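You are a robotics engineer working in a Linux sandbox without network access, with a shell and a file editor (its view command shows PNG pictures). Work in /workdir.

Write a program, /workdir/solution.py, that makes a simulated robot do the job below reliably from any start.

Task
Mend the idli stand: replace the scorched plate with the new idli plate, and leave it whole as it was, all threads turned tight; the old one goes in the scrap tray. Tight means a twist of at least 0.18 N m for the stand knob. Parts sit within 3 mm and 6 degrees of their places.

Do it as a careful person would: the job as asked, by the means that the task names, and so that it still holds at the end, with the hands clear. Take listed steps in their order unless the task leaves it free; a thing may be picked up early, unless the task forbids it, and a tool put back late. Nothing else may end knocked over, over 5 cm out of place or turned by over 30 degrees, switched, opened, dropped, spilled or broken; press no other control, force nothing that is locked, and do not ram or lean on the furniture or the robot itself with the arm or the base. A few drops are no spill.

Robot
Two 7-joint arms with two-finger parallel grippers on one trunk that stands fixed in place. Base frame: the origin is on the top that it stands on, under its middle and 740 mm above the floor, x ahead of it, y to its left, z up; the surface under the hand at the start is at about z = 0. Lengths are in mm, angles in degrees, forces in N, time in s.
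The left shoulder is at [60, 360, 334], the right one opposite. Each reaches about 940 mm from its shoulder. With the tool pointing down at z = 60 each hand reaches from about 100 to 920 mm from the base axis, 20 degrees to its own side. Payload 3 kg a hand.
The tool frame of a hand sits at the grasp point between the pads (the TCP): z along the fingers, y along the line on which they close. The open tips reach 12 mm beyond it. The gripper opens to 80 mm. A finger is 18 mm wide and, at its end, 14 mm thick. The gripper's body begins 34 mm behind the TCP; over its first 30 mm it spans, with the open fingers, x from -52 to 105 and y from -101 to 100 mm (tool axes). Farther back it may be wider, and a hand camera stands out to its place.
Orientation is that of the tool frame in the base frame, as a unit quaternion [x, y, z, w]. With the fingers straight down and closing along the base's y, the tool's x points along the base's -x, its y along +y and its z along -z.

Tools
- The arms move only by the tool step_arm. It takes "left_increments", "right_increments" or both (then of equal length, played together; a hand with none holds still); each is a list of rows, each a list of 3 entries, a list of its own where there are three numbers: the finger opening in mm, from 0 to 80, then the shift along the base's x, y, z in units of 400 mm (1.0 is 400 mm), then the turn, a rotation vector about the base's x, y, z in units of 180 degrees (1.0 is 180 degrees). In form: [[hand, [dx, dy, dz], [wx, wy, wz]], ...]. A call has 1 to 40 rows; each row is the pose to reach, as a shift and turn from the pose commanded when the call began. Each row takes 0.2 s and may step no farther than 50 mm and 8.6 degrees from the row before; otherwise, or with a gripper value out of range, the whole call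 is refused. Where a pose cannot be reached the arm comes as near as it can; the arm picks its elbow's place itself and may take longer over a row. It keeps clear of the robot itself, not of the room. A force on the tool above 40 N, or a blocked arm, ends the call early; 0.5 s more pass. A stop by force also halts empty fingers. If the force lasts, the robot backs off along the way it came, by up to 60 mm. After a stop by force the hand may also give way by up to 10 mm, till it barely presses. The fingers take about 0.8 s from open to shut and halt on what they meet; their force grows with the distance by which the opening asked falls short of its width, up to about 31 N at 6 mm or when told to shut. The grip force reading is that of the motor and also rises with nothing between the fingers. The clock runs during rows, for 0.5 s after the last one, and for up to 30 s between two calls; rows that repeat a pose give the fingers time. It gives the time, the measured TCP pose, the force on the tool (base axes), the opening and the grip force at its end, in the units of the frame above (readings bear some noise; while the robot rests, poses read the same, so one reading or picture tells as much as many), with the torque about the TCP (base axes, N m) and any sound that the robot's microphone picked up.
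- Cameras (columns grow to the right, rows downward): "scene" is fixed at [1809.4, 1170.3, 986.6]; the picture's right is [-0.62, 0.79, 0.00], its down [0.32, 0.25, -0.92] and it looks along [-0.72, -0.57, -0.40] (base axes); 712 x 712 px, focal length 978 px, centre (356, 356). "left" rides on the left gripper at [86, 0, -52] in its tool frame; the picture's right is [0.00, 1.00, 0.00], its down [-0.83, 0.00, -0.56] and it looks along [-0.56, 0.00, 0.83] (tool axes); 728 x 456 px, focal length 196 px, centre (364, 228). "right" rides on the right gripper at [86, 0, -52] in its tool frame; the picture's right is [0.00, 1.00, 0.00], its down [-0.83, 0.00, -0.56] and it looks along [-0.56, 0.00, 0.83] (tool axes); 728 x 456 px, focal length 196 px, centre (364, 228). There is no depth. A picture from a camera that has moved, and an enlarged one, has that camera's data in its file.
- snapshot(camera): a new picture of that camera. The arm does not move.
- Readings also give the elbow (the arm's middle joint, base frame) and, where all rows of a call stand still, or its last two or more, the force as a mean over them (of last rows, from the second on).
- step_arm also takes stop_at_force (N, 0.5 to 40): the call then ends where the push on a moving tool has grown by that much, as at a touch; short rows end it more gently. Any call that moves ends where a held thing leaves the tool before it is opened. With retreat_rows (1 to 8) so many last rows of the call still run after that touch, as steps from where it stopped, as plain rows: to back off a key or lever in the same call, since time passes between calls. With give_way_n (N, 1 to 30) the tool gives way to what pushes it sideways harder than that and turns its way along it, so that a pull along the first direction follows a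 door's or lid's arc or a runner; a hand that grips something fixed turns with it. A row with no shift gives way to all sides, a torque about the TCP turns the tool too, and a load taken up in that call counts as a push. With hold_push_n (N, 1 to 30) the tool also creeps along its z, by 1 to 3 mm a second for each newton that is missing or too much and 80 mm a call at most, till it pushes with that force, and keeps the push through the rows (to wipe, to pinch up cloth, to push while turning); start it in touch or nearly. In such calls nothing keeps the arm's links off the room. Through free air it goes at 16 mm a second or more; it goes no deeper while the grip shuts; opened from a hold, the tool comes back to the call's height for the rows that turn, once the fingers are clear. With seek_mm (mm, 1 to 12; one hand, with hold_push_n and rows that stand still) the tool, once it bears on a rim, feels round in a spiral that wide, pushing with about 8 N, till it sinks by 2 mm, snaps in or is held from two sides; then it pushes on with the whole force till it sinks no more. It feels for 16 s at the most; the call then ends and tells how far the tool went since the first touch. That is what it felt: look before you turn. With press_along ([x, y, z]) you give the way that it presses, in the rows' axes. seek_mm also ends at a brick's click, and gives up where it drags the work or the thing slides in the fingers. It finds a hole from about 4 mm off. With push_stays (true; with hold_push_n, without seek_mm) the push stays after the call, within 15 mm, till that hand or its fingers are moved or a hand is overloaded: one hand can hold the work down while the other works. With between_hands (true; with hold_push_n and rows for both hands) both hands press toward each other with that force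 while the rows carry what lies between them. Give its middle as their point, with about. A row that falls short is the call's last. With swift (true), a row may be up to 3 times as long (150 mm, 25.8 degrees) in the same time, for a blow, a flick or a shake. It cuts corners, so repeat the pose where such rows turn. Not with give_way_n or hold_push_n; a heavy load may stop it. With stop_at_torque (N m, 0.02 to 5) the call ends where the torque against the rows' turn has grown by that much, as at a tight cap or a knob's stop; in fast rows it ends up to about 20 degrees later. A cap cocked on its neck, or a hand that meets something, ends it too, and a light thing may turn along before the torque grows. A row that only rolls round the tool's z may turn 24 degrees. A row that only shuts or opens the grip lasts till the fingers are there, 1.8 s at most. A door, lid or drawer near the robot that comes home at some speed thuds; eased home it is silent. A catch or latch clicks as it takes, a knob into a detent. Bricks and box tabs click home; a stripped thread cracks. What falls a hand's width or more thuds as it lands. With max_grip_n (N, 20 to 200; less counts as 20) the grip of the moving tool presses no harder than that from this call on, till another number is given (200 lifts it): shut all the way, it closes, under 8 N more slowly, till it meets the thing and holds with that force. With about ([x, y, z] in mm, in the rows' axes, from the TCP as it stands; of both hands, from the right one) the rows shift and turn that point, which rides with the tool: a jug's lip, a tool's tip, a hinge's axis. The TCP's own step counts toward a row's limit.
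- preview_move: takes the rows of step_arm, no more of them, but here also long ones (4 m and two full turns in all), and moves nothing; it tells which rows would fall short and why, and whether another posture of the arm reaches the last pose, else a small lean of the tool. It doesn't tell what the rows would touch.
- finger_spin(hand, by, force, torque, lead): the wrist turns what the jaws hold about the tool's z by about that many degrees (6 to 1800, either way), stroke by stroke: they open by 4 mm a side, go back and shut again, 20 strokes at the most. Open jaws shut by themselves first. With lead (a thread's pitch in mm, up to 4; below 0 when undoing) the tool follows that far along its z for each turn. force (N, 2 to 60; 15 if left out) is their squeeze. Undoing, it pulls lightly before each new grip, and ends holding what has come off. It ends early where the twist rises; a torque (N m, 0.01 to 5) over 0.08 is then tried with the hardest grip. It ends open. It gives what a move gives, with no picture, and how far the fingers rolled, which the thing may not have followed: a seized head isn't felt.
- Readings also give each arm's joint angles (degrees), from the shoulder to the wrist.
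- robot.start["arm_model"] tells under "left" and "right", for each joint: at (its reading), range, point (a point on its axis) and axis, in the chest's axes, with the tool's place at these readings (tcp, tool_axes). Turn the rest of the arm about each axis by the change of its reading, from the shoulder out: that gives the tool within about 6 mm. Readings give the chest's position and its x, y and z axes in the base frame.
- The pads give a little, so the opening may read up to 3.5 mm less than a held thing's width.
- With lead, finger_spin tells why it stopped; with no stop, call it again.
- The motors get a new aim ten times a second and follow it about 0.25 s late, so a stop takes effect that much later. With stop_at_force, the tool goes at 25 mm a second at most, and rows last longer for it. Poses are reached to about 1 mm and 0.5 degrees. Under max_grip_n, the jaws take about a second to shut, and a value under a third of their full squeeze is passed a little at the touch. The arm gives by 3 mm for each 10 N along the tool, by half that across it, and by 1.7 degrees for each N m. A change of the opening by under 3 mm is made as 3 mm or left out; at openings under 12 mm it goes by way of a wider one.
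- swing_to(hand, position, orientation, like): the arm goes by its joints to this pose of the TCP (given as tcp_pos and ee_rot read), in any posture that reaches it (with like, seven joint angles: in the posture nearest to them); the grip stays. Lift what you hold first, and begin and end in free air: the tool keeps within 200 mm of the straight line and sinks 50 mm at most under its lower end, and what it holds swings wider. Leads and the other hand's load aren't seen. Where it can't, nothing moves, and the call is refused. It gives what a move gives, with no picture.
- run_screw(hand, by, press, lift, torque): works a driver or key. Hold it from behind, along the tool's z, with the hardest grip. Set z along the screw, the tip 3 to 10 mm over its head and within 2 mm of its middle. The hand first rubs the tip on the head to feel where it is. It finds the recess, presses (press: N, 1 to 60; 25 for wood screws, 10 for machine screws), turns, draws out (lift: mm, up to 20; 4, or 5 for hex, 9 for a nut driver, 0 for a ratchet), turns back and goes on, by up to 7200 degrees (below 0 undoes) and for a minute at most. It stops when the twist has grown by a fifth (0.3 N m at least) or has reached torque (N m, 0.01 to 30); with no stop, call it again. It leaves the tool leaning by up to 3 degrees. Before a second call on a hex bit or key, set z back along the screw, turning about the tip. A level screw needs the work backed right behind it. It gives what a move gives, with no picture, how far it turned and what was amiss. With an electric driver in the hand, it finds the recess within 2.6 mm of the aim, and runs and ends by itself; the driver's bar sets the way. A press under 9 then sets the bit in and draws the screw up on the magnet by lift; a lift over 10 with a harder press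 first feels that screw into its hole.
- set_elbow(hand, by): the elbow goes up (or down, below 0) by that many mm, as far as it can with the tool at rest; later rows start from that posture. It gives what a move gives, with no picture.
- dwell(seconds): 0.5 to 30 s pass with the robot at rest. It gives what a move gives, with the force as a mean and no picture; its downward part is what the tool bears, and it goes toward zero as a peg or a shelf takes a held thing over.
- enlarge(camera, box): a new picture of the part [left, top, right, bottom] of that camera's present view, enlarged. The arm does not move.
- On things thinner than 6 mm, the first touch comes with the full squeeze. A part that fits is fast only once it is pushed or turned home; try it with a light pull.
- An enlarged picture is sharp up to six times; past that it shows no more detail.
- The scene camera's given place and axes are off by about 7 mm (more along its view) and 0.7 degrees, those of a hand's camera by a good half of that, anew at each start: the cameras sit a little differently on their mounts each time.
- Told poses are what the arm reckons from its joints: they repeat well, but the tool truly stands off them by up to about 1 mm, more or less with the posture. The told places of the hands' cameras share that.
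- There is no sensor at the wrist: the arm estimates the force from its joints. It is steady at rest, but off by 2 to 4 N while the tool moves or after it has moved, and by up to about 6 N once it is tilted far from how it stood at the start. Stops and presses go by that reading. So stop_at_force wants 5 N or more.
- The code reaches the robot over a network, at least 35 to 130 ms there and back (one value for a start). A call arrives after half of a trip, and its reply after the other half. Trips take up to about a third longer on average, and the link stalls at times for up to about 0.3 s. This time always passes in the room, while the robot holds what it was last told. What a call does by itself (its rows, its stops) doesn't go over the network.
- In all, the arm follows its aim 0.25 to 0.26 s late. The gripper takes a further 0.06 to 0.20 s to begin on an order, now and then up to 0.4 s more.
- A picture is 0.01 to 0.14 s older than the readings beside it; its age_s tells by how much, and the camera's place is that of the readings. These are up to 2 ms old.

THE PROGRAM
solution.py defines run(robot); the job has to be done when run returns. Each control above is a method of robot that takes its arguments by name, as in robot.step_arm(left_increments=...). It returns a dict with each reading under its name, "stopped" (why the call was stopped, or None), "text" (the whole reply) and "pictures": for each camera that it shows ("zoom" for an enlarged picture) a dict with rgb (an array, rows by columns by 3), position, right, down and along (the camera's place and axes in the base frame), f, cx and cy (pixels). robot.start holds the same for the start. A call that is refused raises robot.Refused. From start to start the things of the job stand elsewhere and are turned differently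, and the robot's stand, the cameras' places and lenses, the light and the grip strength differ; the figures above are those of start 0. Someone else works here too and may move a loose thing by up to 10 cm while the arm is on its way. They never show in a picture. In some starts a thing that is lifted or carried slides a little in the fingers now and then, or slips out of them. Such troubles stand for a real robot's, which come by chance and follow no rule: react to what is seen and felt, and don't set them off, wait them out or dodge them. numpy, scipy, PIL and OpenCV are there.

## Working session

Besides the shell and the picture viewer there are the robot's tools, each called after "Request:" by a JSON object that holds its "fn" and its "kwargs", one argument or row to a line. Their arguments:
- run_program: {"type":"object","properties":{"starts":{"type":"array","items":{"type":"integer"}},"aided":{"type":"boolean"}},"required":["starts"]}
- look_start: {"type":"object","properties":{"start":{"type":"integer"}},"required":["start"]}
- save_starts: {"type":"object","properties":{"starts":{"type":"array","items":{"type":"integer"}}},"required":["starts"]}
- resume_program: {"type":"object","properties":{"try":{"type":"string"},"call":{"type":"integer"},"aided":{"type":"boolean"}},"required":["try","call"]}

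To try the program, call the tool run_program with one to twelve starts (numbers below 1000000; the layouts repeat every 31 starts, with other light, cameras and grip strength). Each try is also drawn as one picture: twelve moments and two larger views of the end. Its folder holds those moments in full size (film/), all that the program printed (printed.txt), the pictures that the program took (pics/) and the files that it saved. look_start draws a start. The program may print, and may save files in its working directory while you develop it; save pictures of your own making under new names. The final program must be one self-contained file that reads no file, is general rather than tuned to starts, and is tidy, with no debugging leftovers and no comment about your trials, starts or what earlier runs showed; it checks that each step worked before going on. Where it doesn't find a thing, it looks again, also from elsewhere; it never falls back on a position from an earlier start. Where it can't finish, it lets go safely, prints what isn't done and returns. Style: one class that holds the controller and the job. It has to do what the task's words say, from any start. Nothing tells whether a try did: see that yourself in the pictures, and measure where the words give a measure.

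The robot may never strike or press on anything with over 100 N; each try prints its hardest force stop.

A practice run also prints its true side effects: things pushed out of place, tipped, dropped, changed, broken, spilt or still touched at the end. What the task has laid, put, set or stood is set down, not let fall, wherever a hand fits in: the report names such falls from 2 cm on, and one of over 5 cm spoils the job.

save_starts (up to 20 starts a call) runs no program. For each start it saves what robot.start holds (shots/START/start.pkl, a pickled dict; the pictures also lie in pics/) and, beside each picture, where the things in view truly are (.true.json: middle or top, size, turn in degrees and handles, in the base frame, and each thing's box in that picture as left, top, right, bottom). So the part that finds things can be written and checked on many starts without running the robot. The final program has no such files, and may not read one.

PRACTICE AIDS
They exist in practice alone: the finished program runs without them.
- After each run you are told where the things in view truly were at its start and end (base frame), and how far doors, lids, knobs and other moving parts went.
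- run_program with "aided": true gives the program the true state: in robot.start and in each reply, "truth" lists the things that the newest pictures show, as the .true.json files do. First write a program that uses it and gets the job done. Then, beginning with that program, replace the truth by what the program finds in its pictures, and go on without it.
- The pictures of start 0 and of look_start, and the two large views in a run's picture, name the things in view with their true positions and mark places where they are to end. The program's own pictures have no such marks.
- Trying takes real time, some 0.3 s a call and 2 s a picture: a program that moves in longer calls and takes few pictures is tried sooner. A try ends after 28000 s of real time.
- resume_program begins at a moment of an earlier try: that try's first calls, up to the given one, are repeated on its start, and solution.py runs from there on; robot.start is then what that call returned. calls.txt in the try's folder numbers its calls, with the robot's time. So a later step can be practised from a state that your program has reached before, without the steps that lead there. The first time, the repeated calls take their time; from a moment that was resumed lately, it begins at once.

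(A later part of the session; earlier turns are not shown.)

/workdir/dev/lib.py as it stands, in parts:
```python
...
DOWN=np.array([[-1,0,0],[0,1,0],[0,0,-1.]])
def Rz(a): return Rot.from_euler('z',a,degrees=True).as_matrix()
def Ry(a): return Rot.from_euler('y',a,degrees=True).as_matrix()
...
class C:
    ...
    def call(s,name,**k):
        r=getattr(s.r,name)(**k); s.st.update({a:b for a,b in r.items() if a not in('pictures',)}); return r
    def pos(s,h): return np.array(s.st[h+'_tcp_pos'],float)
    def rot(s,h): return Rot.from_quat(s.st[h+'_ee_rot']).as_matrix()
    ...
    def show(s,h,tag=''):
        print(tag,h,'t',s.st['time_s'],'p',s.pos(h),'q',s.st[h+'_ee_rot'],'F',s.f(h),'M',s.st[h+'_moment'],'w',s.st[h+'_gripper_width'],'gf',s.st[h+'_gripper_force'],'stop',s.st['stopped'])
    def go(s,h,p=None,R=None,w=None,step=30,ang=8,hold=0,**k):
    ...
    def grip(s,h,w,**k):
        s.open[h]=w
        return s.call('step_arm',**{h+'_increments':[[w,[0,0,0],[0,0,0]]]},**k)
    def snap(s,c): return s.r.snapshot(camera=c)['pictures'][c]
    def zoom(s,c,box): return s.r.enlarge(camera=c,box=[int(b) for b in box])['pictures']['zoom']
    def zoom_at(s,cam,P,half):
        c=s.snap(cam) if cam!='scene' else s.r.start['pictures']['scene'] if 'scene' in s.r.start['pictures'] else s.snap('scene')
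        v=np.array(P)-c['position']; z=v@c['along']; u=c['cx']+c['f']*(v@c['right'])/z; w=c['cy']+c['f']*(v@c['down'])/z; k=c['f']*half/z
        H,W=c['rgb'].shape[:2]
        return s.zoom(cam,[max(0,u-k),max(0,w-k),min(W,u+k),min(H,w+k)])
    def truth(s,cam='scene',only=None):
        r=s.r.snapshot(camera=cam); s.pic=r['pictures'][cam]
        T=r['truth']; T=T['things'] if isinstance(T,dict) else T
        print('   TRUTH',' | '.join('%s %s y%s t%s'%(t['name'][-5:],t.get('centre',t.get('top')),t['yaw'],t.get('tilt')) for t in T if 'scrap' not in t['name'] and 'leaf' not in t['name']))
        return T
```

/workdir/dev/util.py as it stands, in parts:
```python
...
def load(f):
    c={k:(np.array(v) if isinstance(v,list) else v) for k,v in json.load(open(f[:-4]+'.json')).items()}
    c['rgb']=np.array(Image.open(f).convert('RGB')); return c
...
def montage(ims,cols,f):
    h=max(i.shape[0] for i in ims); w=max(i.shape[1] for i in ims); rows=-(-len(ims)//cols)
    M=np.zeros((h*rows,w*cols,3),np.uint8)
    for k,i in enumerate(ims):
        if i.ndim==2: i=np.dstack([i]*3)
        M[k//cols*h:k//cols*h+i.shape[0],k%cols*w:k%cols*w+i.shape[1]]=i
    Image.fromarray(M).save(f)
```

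View /workdir/pics/a.png

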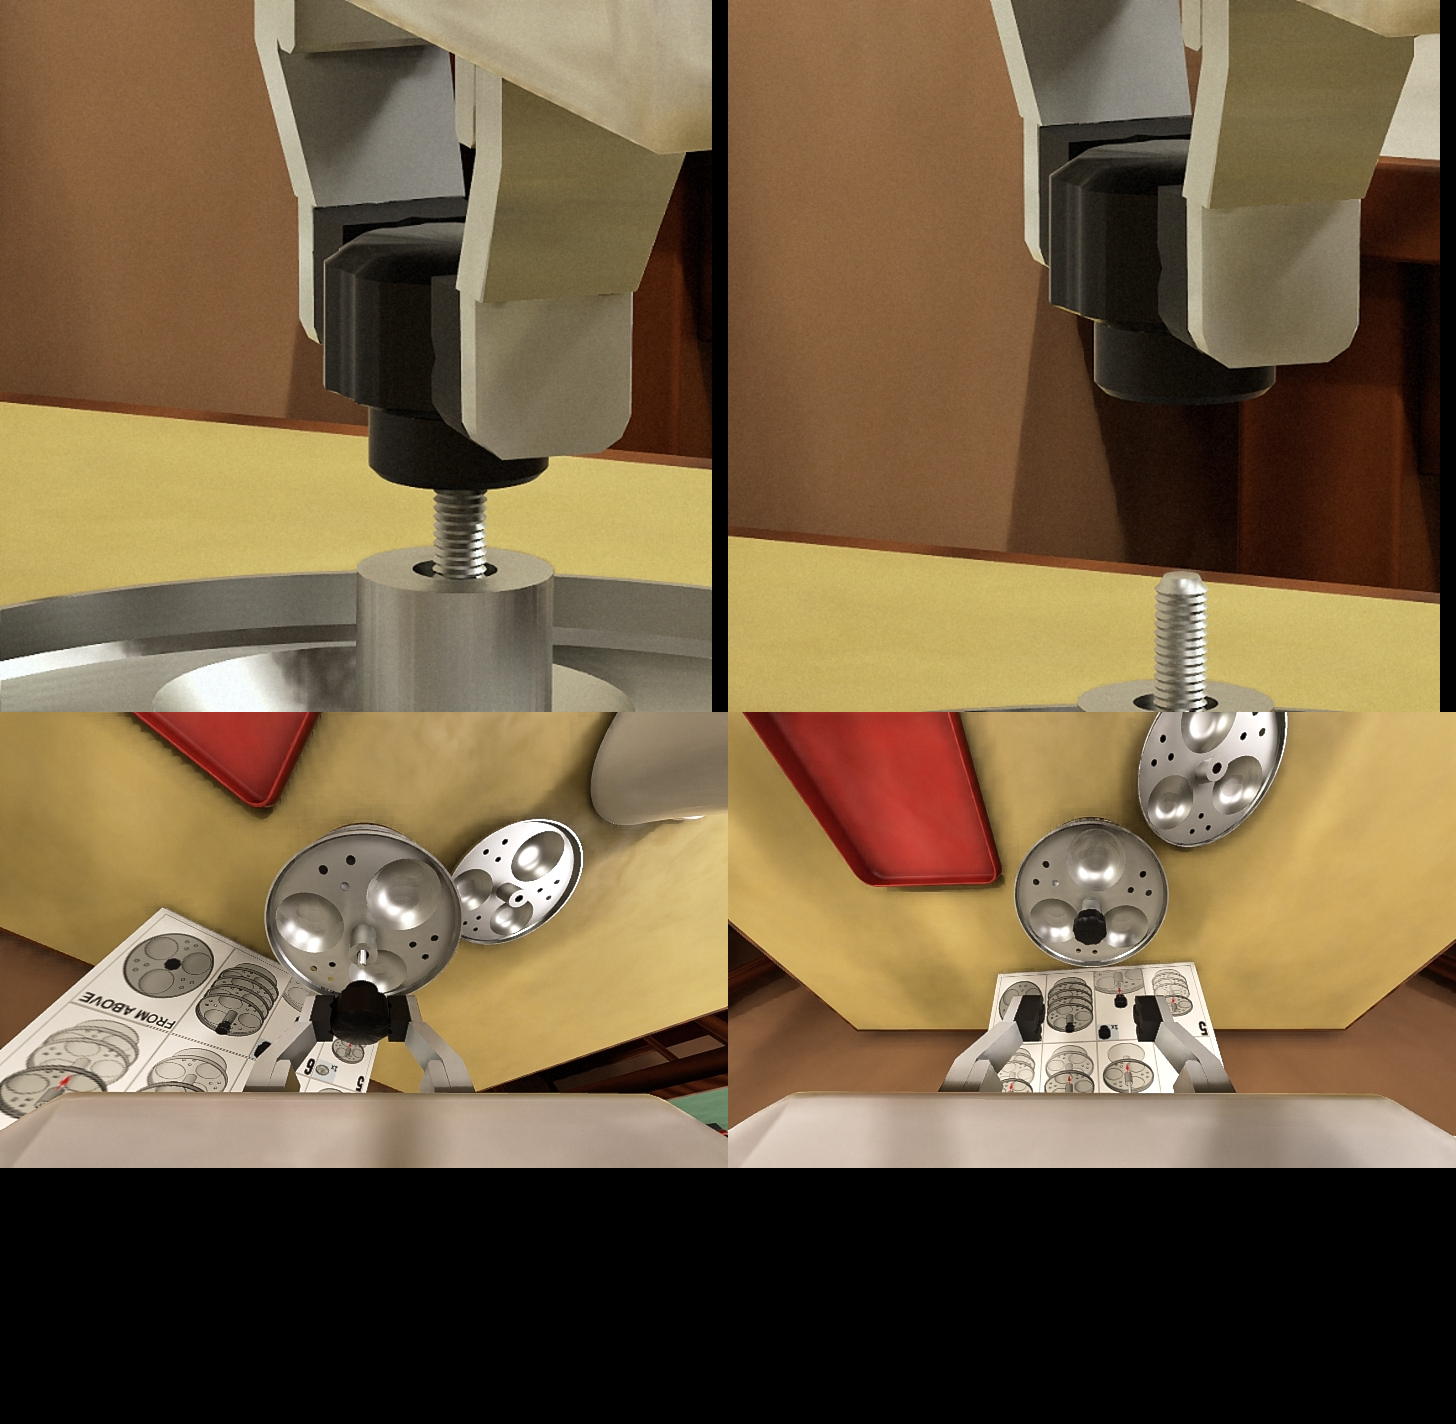

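```bash
cd /workdir; cat runs/008_start3/calls.txt | tail -14; cat > dev/e4.py <<'E'
def RT(yaw,th): return Rz(yaw)@Ry(th)@DOWN
def run(robot):
    c=C(robot); h='left'; c.open[h]=0
    K=np.array([470,400,0.])
    c.go(h,[470,400,215],DOWN,step=45); c.go(h,K+[0,0,30],DOWN,step=40); c.go(h,K+[0,0,21.5],DOWN,step=5); c.show(h); c.grip(h,44); c.go(h,K+[0,0,230],step=45)
    S=np.array([368,230.5,0.])
    R=RT(90,39)
    spots=[(420,560),(250,560),(430,-190),(270,-13)]
    for i,top in enumerate([150,120,90,60]):
        # hub top at tool point (0,0,3) shifted by dz along the vertical
        up=4 if i<3 else -2
        off=R@np.array([0,0,3.])
        G=S+[0,0,top-up]-off
        c.go(h,[G[0],G[1],230],R,w=40,step=45); c.go(h,[G[0],G[1],230],R); c.snap(h)
        c.go(h,G+[0,0,12],R,step=30); c.go(h,G,R,step=4,stop_at_force=6); c.show(h,'at');
        if i==3:
            c.truth(); c.zoom_at('scene',S+[0,0,110],90); c.snap(h)
            c.go(h,G-[0,0,8],R,step=2,stop_at_force=6); c.show(h,'deeper'); c.zoom_at('scene',S+[0,0,160],50)
            c.go(h,G,R,step=4)
        c.grip(h,0); c.show(h,'grip')
        c.go(h,[G[0],G[1],220],R,step=15); c.show(h,'lifted'); c.truth(); c.snap(h)
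        P=np.array([*spots[i],42-up+(4 if i==3 else 0)])-off
        c.go(h,[P[0],P[1],220],R,step=40); c.go(h,P+[0,0,8],R,step=35); c.go(h,P,R,step=4); c.show(h,'down'); c.grip(h,40); c.go(h,[P[0],P[1],230],step=45)
        c.truth(h)
    c.go(h,S+[0,0,230],R,step=45); c.snap(h); c.zoom_at('scene',S+[0,0,80],100)
E
cat dev/lib.py dev/e4.py > solution.py
```

```text
25 25.7 s step_arm
26 25.9 s snapshot
27 87.4 s finger_spin
28 148.7 s finger_spin
29 148.8 s snapshot
30 209.1 s finger_spin
31 209.3 s snapshot
32 209.4 s snapshot
33 209.6 s enlarge
34 211.2 s step_arm
35 211.3 s snapshot
36 211.5 s snapshot
37 211.6 s enlarge
38 211.8 s snapshot
```

Request:
{"fn": "resume_program", "kwargs": {
  "try": "runs/008_start3",
  "call": 34,
  "aided": true
}}

```text
start 3: the program ran to its end; ended at 300 s after 77 calls; force stops 0; side effects: none; picture: runs/009_start3/film.png
truly, at the start (base frame, mm): idli stand foot middle [369.0, 232.0, 82.0], turned -36.0 degrees; idli plate middle [245.0, 368.0, 21.0], turned -78.0 degrees; idli plate middle [369.0, 232.0, 69.0], turned 24.0 degrees; idli plate middle [368.0, 232.0, 99.0], turned -36.0 degrees; idli plate middle [369.0, 232.0, 129.0], turned 24.0 degrees; stand knob middle [369.0, 232.0, 163.0], turned -36.0 degrees; scorched plate middle [369.0, 232.0, 39.0], turned -36.0 degrees; scrap top [270.0, -13.0, 4.0], turned -89.0 degrees; idli stand leaflet middle [660.0, 242.0, 133.0], turned -85.0 degrees; scrap tray middle [270.0, -13.0, 14.0], turned -89.0 degrees
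truly, at the end (base frame, mm): idli stand foot middle [367.0, 230.0, 82.0], turned -31.0 degrees; idli plate middle [245.0, 368.0, 21.0], turned -78.0 degrees; idli plate middle [430.0, -191.0, 21.0], turned 31.0 degrees; idli plate middle [420.0, 559.0, 21.0], turned 33.0 degrees; stand knob middle [470.0, 399.0, 13.0], turned -36.0 degrees; scorched plate middle [269.0, -14.0, 25.0], turned -32.0 degrees; scrap top [270.0, -13.0, 4.0], turned -89.0 degrees; idli stand leaflet middle [660.0, 242.0, 133.0], turned -85.0 degrees; scrap tray middle [270.0, -13.0, 14.0], turned -89.0 degrees
y-31.0 t0 | plate [245.0, 368.0, 21.0] y-78.0 t0 | plate [368.0, 230.0, 200.0] y31.0 t0 | plate [250.0, 560.0, 21.0] y-34.0 t0 | plate [420.0, 559.0, 21.0] y33.0 t0 |  knob [470.0, 399.0, 13.0] y-36.0 t0 | plate [367.0, 231.0, 39.0] y-31.0 t0
down left t 269.6 p [ 429.4 -188.2   40.6] q [0.668, -0.666, 0.236, 0.236] F [ 0.8  2.4 -0.4] M [0.28, 0.05, 0.02] w 21.4 gf 36.6 stop None
   TRUTH  foot [367.0, 230.0, 82.0] y-31.0 t0 | plate [245.0, 368.0, 21.0] y-78.0 t0 | plate [430.0, -191.0, 21.0] y31.0 t0 | plate [250.0, 560.0, 21.0] y-34.0 t0 | plate [420.0, 559.0, 21.0] y33.0 t0 |  knob [470.0, 399.0, 13.0] y-36.0 t0 | plate [367.0, 231.0, 39.0] y-31.0 t0
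at left t 279.6 p [368.1 232.1  66.9] q [0.667, -0.666, 0.238, 0.235] F [-0.3  1.5  1.3] M [0.27, -0.08, -0.16] w 40.5 gf 0.0 stop stopped in row 4 (left hand): the force on the tool changed by as much as was asked; the commanded pose now lies on the row's line, as far along as the tool got
   TRUTH  foot [367.0, 230.0, 82.0] y-31.0 t0 | plate [245.0, 368.0, 21.0] y-78.0 t0 | plate [430.0, -191.0, 21.0] y31.0 t0 | plate [250.0, 560.0, 21.0] y-34.0 t0 | plate [420.0, 559.0, 21.0] y33.0 t0 |  knob [470.0, 399.0, 13.0] y-36.0 t0 | plate [367.0, 231.0, 39.0] y-31.0 t0
deeper left t 281.4 p [368.4 232.   67. ] q [0.667, -0.666, 0.238, 0.235] F [0.9 2.1 0.7] M [0.16, 0.05, -0.26] w 40.5 gf 0.0 stop stopped in row 3 (left hand): the force on the tool changed by as much as was asked; the commanded pose now lies on the row's line, as far along as the tool got
grip left t 283.7 p [368.3 232.9  66.7] q [-0.666, 0.668, -0.236, -0.235] F [1.5 1.4 7. ] M [0.25, 0.0, -0.17] w 21.1 gf 36.7 stop None
lifted left t 286.5 p [366.6 232.8 217.5] q [-0.666, 0.667, -0.233, -0.239] F [ 1.5  2.3 -2.9] M [0.09, 0.02, -0.43] w 21.1 gf 37.6 stop None
   TRUTH  foot [367.0, 230.0, 82.0] y-31.0 t0 | plate [245.0, 368.0, 21.0] y-78.0 t0 | plate [430.0, -191.0, 21.0] y31.0 t0 | plate [250.0, 560.0, 21.0] y-34.0 t0 | plate [420.0, 559.0, 21.0] y33.0 t0 |  knob [470.0, 399.0, 13.0] y-36.0 t0 | plate [366.0, 230.0, 189.0] y-32.0 t1
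down left t 293.1 p [269.9 -11.4  52.5] q [0.667, -0.666, 0.236, 0.236] F [-0.3  2.3  7.7] M [0.21, -0.13, 0.06] w 21.1 gf 37.2 stop None
   TRUTH  foot [367.0, 230.0, 82.0] y-31.0 t0 | plate [245.0, 368.0, 21.0] y-78.0 t0 | plate [430.0, -191.0, 21.0] y31.0 t0 | plate [250.0, 560.0, 21.0] y-34.0 t0 | plate [420.0, 559.0, 21.0] y33.0 t0 |  knob [470.0, 399.0, 13.0] y-36.0 t0 | plate [269.0, -14.0, 25.0] y-32.0 t0
```

```bash
cd /workdir; ls runs
```

```text
002_start1
005_start3
006_start3
007_start3
008_start3
009_start3
```

```bash
cd /workdir; grep -v TRUTH runs/009_start3/printed.txt | cut -c1-200; grep TRUTH runs/009_start3/printed.txt | cut -c1-330|head -5; ls runs/009_start3/pics/*.png; python3 -c "
import sys; sys.path.insert(0,'dev')
from util import *; import glob
fs=sorted(glob.glob('runs/009_start3/pics/*zoom.png')); l=sorted(glob.glob('runs/009_start3/pics/*left.png'))
montage([load(f)['rgb'] for f in fs],3,'pics/a.png')
montage([load(f)['rgb'] for f in [l[0],l[1],l[2],l[-5],l[-4],l[-3],l[-2],l[-1]]],2,'pics/b.png')
"
```

```text
 left t 215.6 p [470.  399.2  21.8] q [-0.002, 1.0, 0.001, 0.001] F [ 0.5  0.5 -0.9] M [0.1, 0.08, 0.15] w 28.2 gf 36.3 stop None
at left t 224.9 p [368.1 232.7 148.4] q [0.668, -0.665, 0.235, 0.235] F [ 0.9  3.  -0.1] M [0.0, 0.13, -0.13] w 40.1 gf 0.1 stop None
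grip left t 226.1 p [368.1 232.8 148.5] q [0.668, -0.667, 0.236, 0.231] F [1.7 2.7 0.5] M [0.14, 0.19, -0.19] w 21.4 gf 36.6 stop None
lifted left t 227.8 p [366.9 232.6 220. ] q [0.667, -0.665, 0.239, 0.237] F [ 1.2  1.9 -4.1] M [0.06, 0.07, -0.39] w 21.4 gf 37.0 stop None
down left t 233.5 p [420.1 561.9  40.7] q [0.667, -0.666, 0.236, 0.237] F [1.4 2.3 0.6] M [0.15, -0.07, -0.13] w 21.2 gf 37.0 stop None
at left t 242.2 p [368.5 232.4 119.5] q [0.666, -0.666, 0.236, 0.238] F [ 0.4  1.4 -0.9] M [0.15, -0.11, -0.09] w 40.3 gf 0.2 stop None
grip left t 243.4 p [368.3 232.3 119.2] q [0.666, -0.666, 0.236, 0.238] F [ 0.1  1.3 -0.4] M [0.18, -0.13, -0.07] w 21.4 gf 37.3 stop None
lifted left t 245.4 p [367.1 232.9 220.2] q [-0.668, 0.668, -0.233, -0.233] F [-0.2  1.6 -3.6] M [0.1, -0.04, -0.3] w 21.4 gf 37.0 stop None
down left t 250.8 p [249.8 561.5  41.2] q [0.666, -0.666, 0.237, 0.237] F [0.4 1.5 2.6] M [0.09, -0.14, -0.17] w 21.2 gf 37.1 stop None
at left t 259.8 p [367.9 233.3  88.3] q [-0.666, 0.666, -0.238, -0.236] F [0.6 1.4 0. ] M [0.29, -0.02, -0.02] w 40.1 gf 0.1 stop None
grip left t 261.0 p [367.9 233.3  88.3] q [-0.665, 0.667, -0.238, -0.237] F [ 0.9  1.3 -0.2] M [0.27, -0.04, -0.03] w 21.4 gf 37.2 stop None
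lifted left t 263.4 p [368.1 232.2 219.6] q [0.667, -0.666, 0.237, 0.236] F [-0.1  1.9 -3.3] M [0.09, -0.09, -0.15] w 21.4 gf 36.8 stop None
down left t 269.6 p [ 429.4 -188.2   40.6] q [0.668, -0.666, 0.236, 0.236] F [ 0.8  2.4 -0.4] M [0.28, 0.05, 0.02] w 21.4 gf 36.6 stop None
at left t 279.6 p [368.1 232.1  66.9] q [0.667, -0.666, 0.238, 0.235] F [-0.3  1.5  1.3] M [0.27, -0.08, -0.16] w 40.5 gf 0.0 stop stopped in row 4 (left hand): the force on the tool changed by as muc
deeper left t 281.4 p [368.4 232.   67. ] q [0.667, -0.666, 0.238, 0.235] F [0.9 2.1 0.7] M [0.16, 0.05, -0.26] w 40.5 gf 0.0 stop stopped in row 3 (left hand): the force on the tool changed by as muc
grip left t 283.7 p [368.3 232.9  66.7] q [-0.666, 0.668, -0.236, -0.235] F [1.5 1.4 7. ] M [0.25, 0.0, -0.17] w 21.1 gf 36.7 stop None
lifted left t 286.5 p [366.6 232.8 217.5] q [-0.666, 0.667, -0.233, -0.239] F [ 1.5  2.3 -2.9] M [0.09, 0.02, -0.43] w 21.1 gf 37.6 stop None
down left t 293.1 p [269.9 -11.4  52.5] q [0.667, -0.666, 0.236, 0.236] F [-0.3  2.3  7.7] M [0.21, -0.13, 0.06] w 21.1 gf 37.2 stop None
   TRUTH  foot [368.0, 230.0, 82.0] y-31.0 t0 | plate [245.0, 368.0, 21.0] y-78.0 t0 | plate [368.0, 230.0, 69.0] y29.0 t0 | plate [368.0, 231.0, 99.0] y-31.0 t0 | plate [367.0, 230.0, 200.0] y29.0 t1 |  knob [470.0, 399.0, 13.0] y-36.0 t0 | plate [368.0, 230.0, 39.0] y-31.0 t0
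   TRUTH  foot [368.0, 230.0, 82.0] y-31.0 t0 | plate [245.0, 368.0, 21.0] y-78.0 t0 | plate [368.0, 230.0, 69.0] y29.0 t0 | plate [368.0, 231.0, 99.0] y-31.0 t0 | plate [420.0, 559.0, 21.0] y33.0 t0 |  knob [470.0, 399.0, 13.0] y-36.0 t0 | plate [368.0, 230.0, 39.0] y-31.0 t0
   TRUTH  foot [367.0, 230.0, 82.0] y-31.0 t0 | plate [245.0, 368.0, 21.0] y-78.0 t0 | plate [367.0, 231.0, 69.0] y29.0 t0 | plate [367.0, 232.0, 200.0] y-31.0 t1 | plate [420.0, 559.0, 21.0] y33.0 t0 |  knob [470.0, 399.0, 13.0] y-36.0 t0 | plate [367.0, 231.0, 39.0] y-31.0 t0
   TRUTH  foot [367.0, 230.0, 82.0] y-31.0 t0 | plate [245.0, 368.0, 21.0] y-78.0 t0 | plate [367.0, 231.0, 69.0] y29.0 t0 | plate [250.0, 560.0, 21.0] y-34.0 t0 | plate [420.0, 559.0, 21.0] y33.0 t0 |  knob [470.0, 399.0, 13.0] y-36.0 t0 | plate [367.0, 231.0, 39.0] y-31.0 t0
   TRUTH  foot [367.0, 230.0, 82.0] y-31.0 t0 | plate [245.0, 368.0, 21.0] y-78.0 t0 | plate [368.0, 230.0, 200.0] y31.0 t0 | plate [250.0, 560.0, 21.0] y-34.0 t0 | plate [420.0, 559.0, 21.0] y33.0 t0 |  knob [470.0, 399.0, 13.0] y-36.0 t0 | plate [367.0, 231.0, 39.0] y-31.0 t0
runs/009_start3/pics/053_left.png
runs/009_start3/pics/058_scene.png
runs/009_start3/pics/059_left.png
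runs/009_start3/pics/065_left.png
runs/009_start3/pics/068_left.png
runs/009_start3/pics/074_scene.png
runs/009_start3/pics/075_left.png
runs/009_start3/pics/081_left.png
runs/009_start3/pics/084_left.png
runs/009_start3/pics/090_scene.png
runs/009_start3/pics/091_left.png
runs/009_start3/pics/097_left.png
runs/009_start3/pics/100_left.png
runs/009_start3/pics/104_scene.png
runs/009_start3/pics/105_scene.png
runs/009_start3/pics/106_zoom.png
runs/009_start3/pics/107_left.png
runs/009_start3/pics/109_scene.png
runs/009_start3/pics/110_zoom.png
runs/009_start3/pics/114_scene.png
runs/009_start3/pics/115_left.png
runs/009_start3/pics/121_left.png
runs/009_start3/pics/123_left.png
runs/009_start3/pics/124_scene.png
runs/009_start3/pics/125_zoom.png
```

View /workdir/pics/a.png

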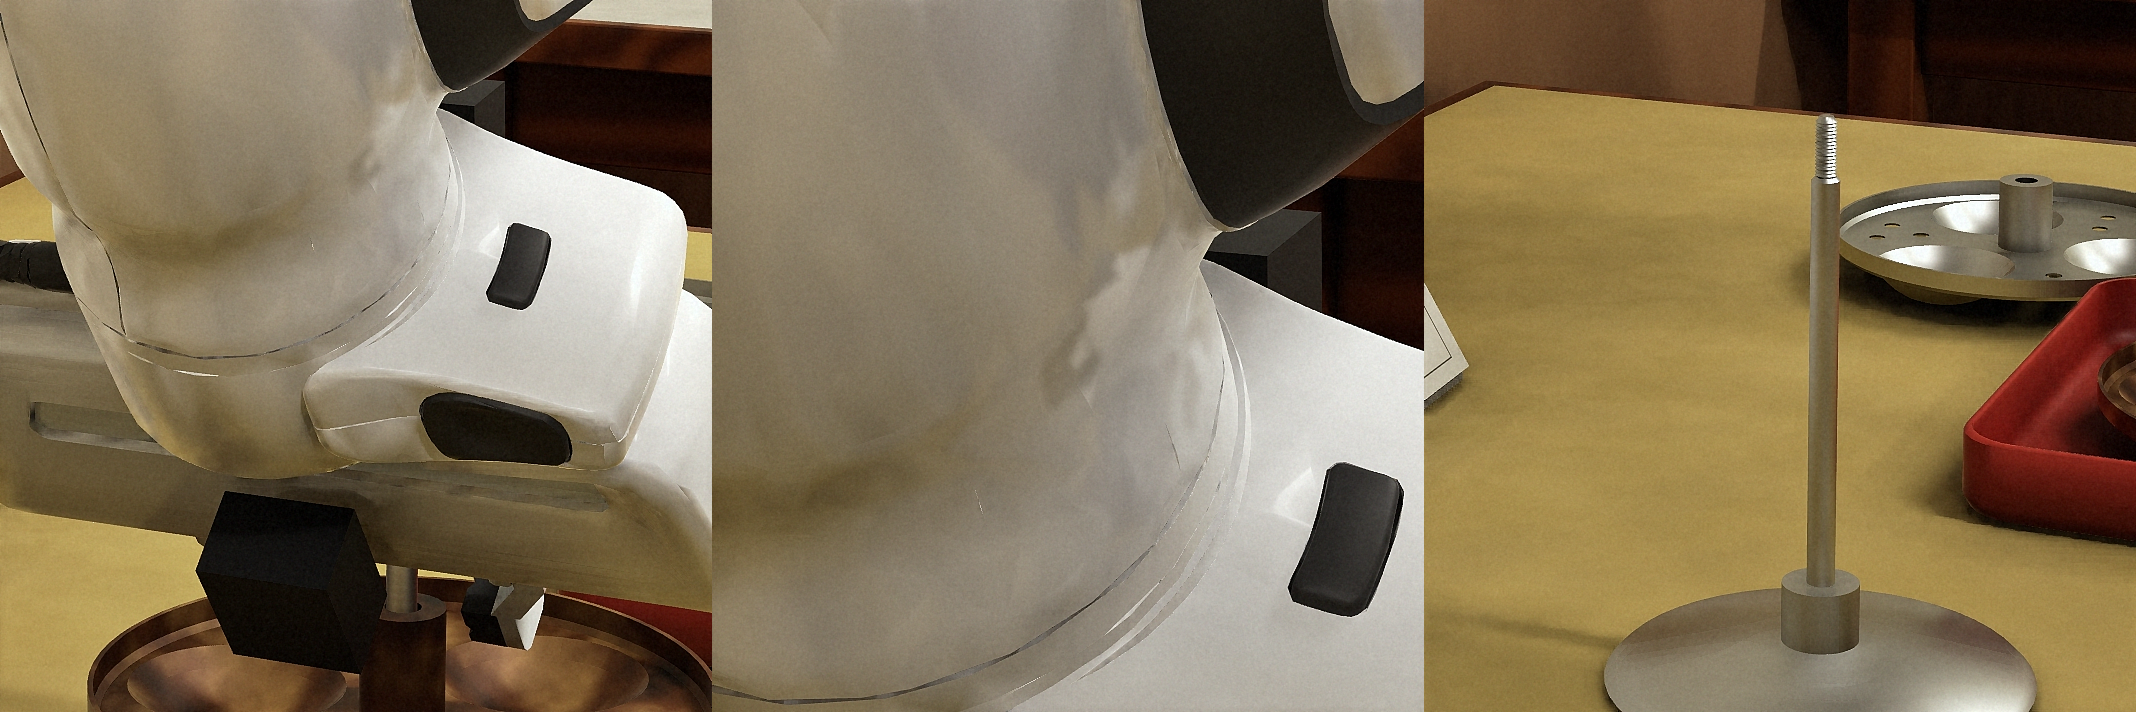

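View /workdir/pics/b.png

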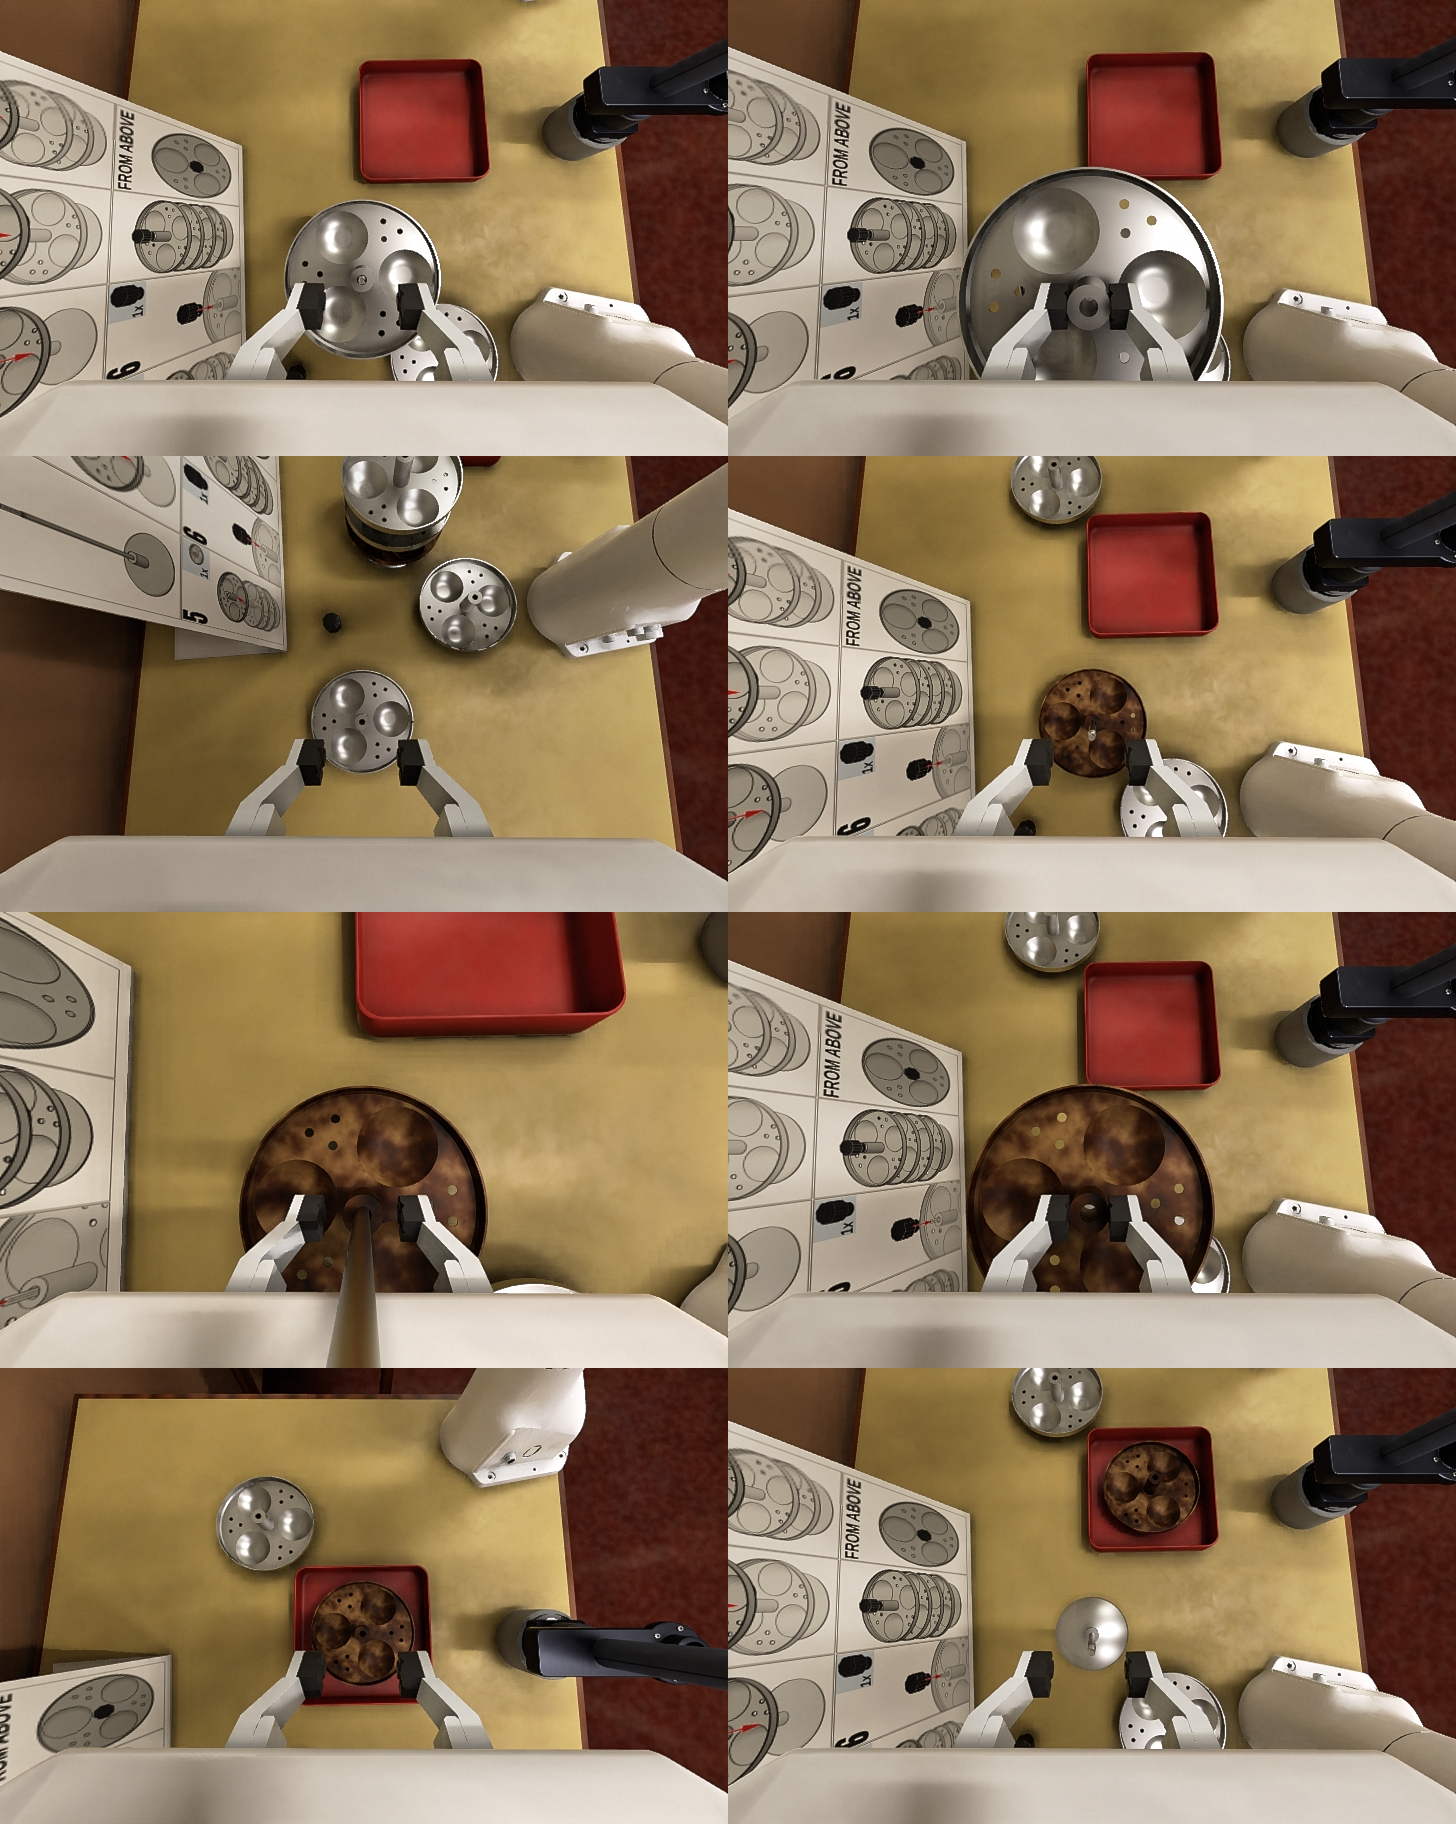

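```bash
cd /workdir; cat >> dev/lib.py <<'E'
    def go2(s,T,step=45,ang=8):
        D={}
        for h,(p,R) in T.items():
            D[h]=(np.array(p,float)-s.pos(h),Rot.from_matrix(R@s.rot(h).T).as_rotvec(degrees=True))
        n=int(max(math.ceil(max(np.linalg.norm(d)/step,np.linalg.norm(rv)/ang,1)) for d,rv in D.values()))
        return s.call('step_arm',**{h+'_increments':[[s.open[h],list(d*i/n/400),list(rv*i/n/180)] for i in range(1,n+1)] for h,(d,rv) in D.items()})
def RT(yaw,th): return Rz(yaw)@Ry(th)@DOWN
def save(name,obj): pickle.dump(obj,open(name+'.pkl','wb'))
E
cat > dev/e5.py <<'E'
def run(robot):
    c=C(robot)
    c.go2({'left':([400,200,380],RT(0,34)),'right':([400,-200,380],RT(0,34))})
    out=[]
    for h in('left','right'):
        p=c.snap(h); out.append((h,p,dict(c.st)))
        print(h,c.st[h+'_joint angles'],c.st['stopped'],c.pos(h))
    save('survey',out)
E
cat dev/lib.py dev/e5.py > solution.py
```

```text
(no output)
```

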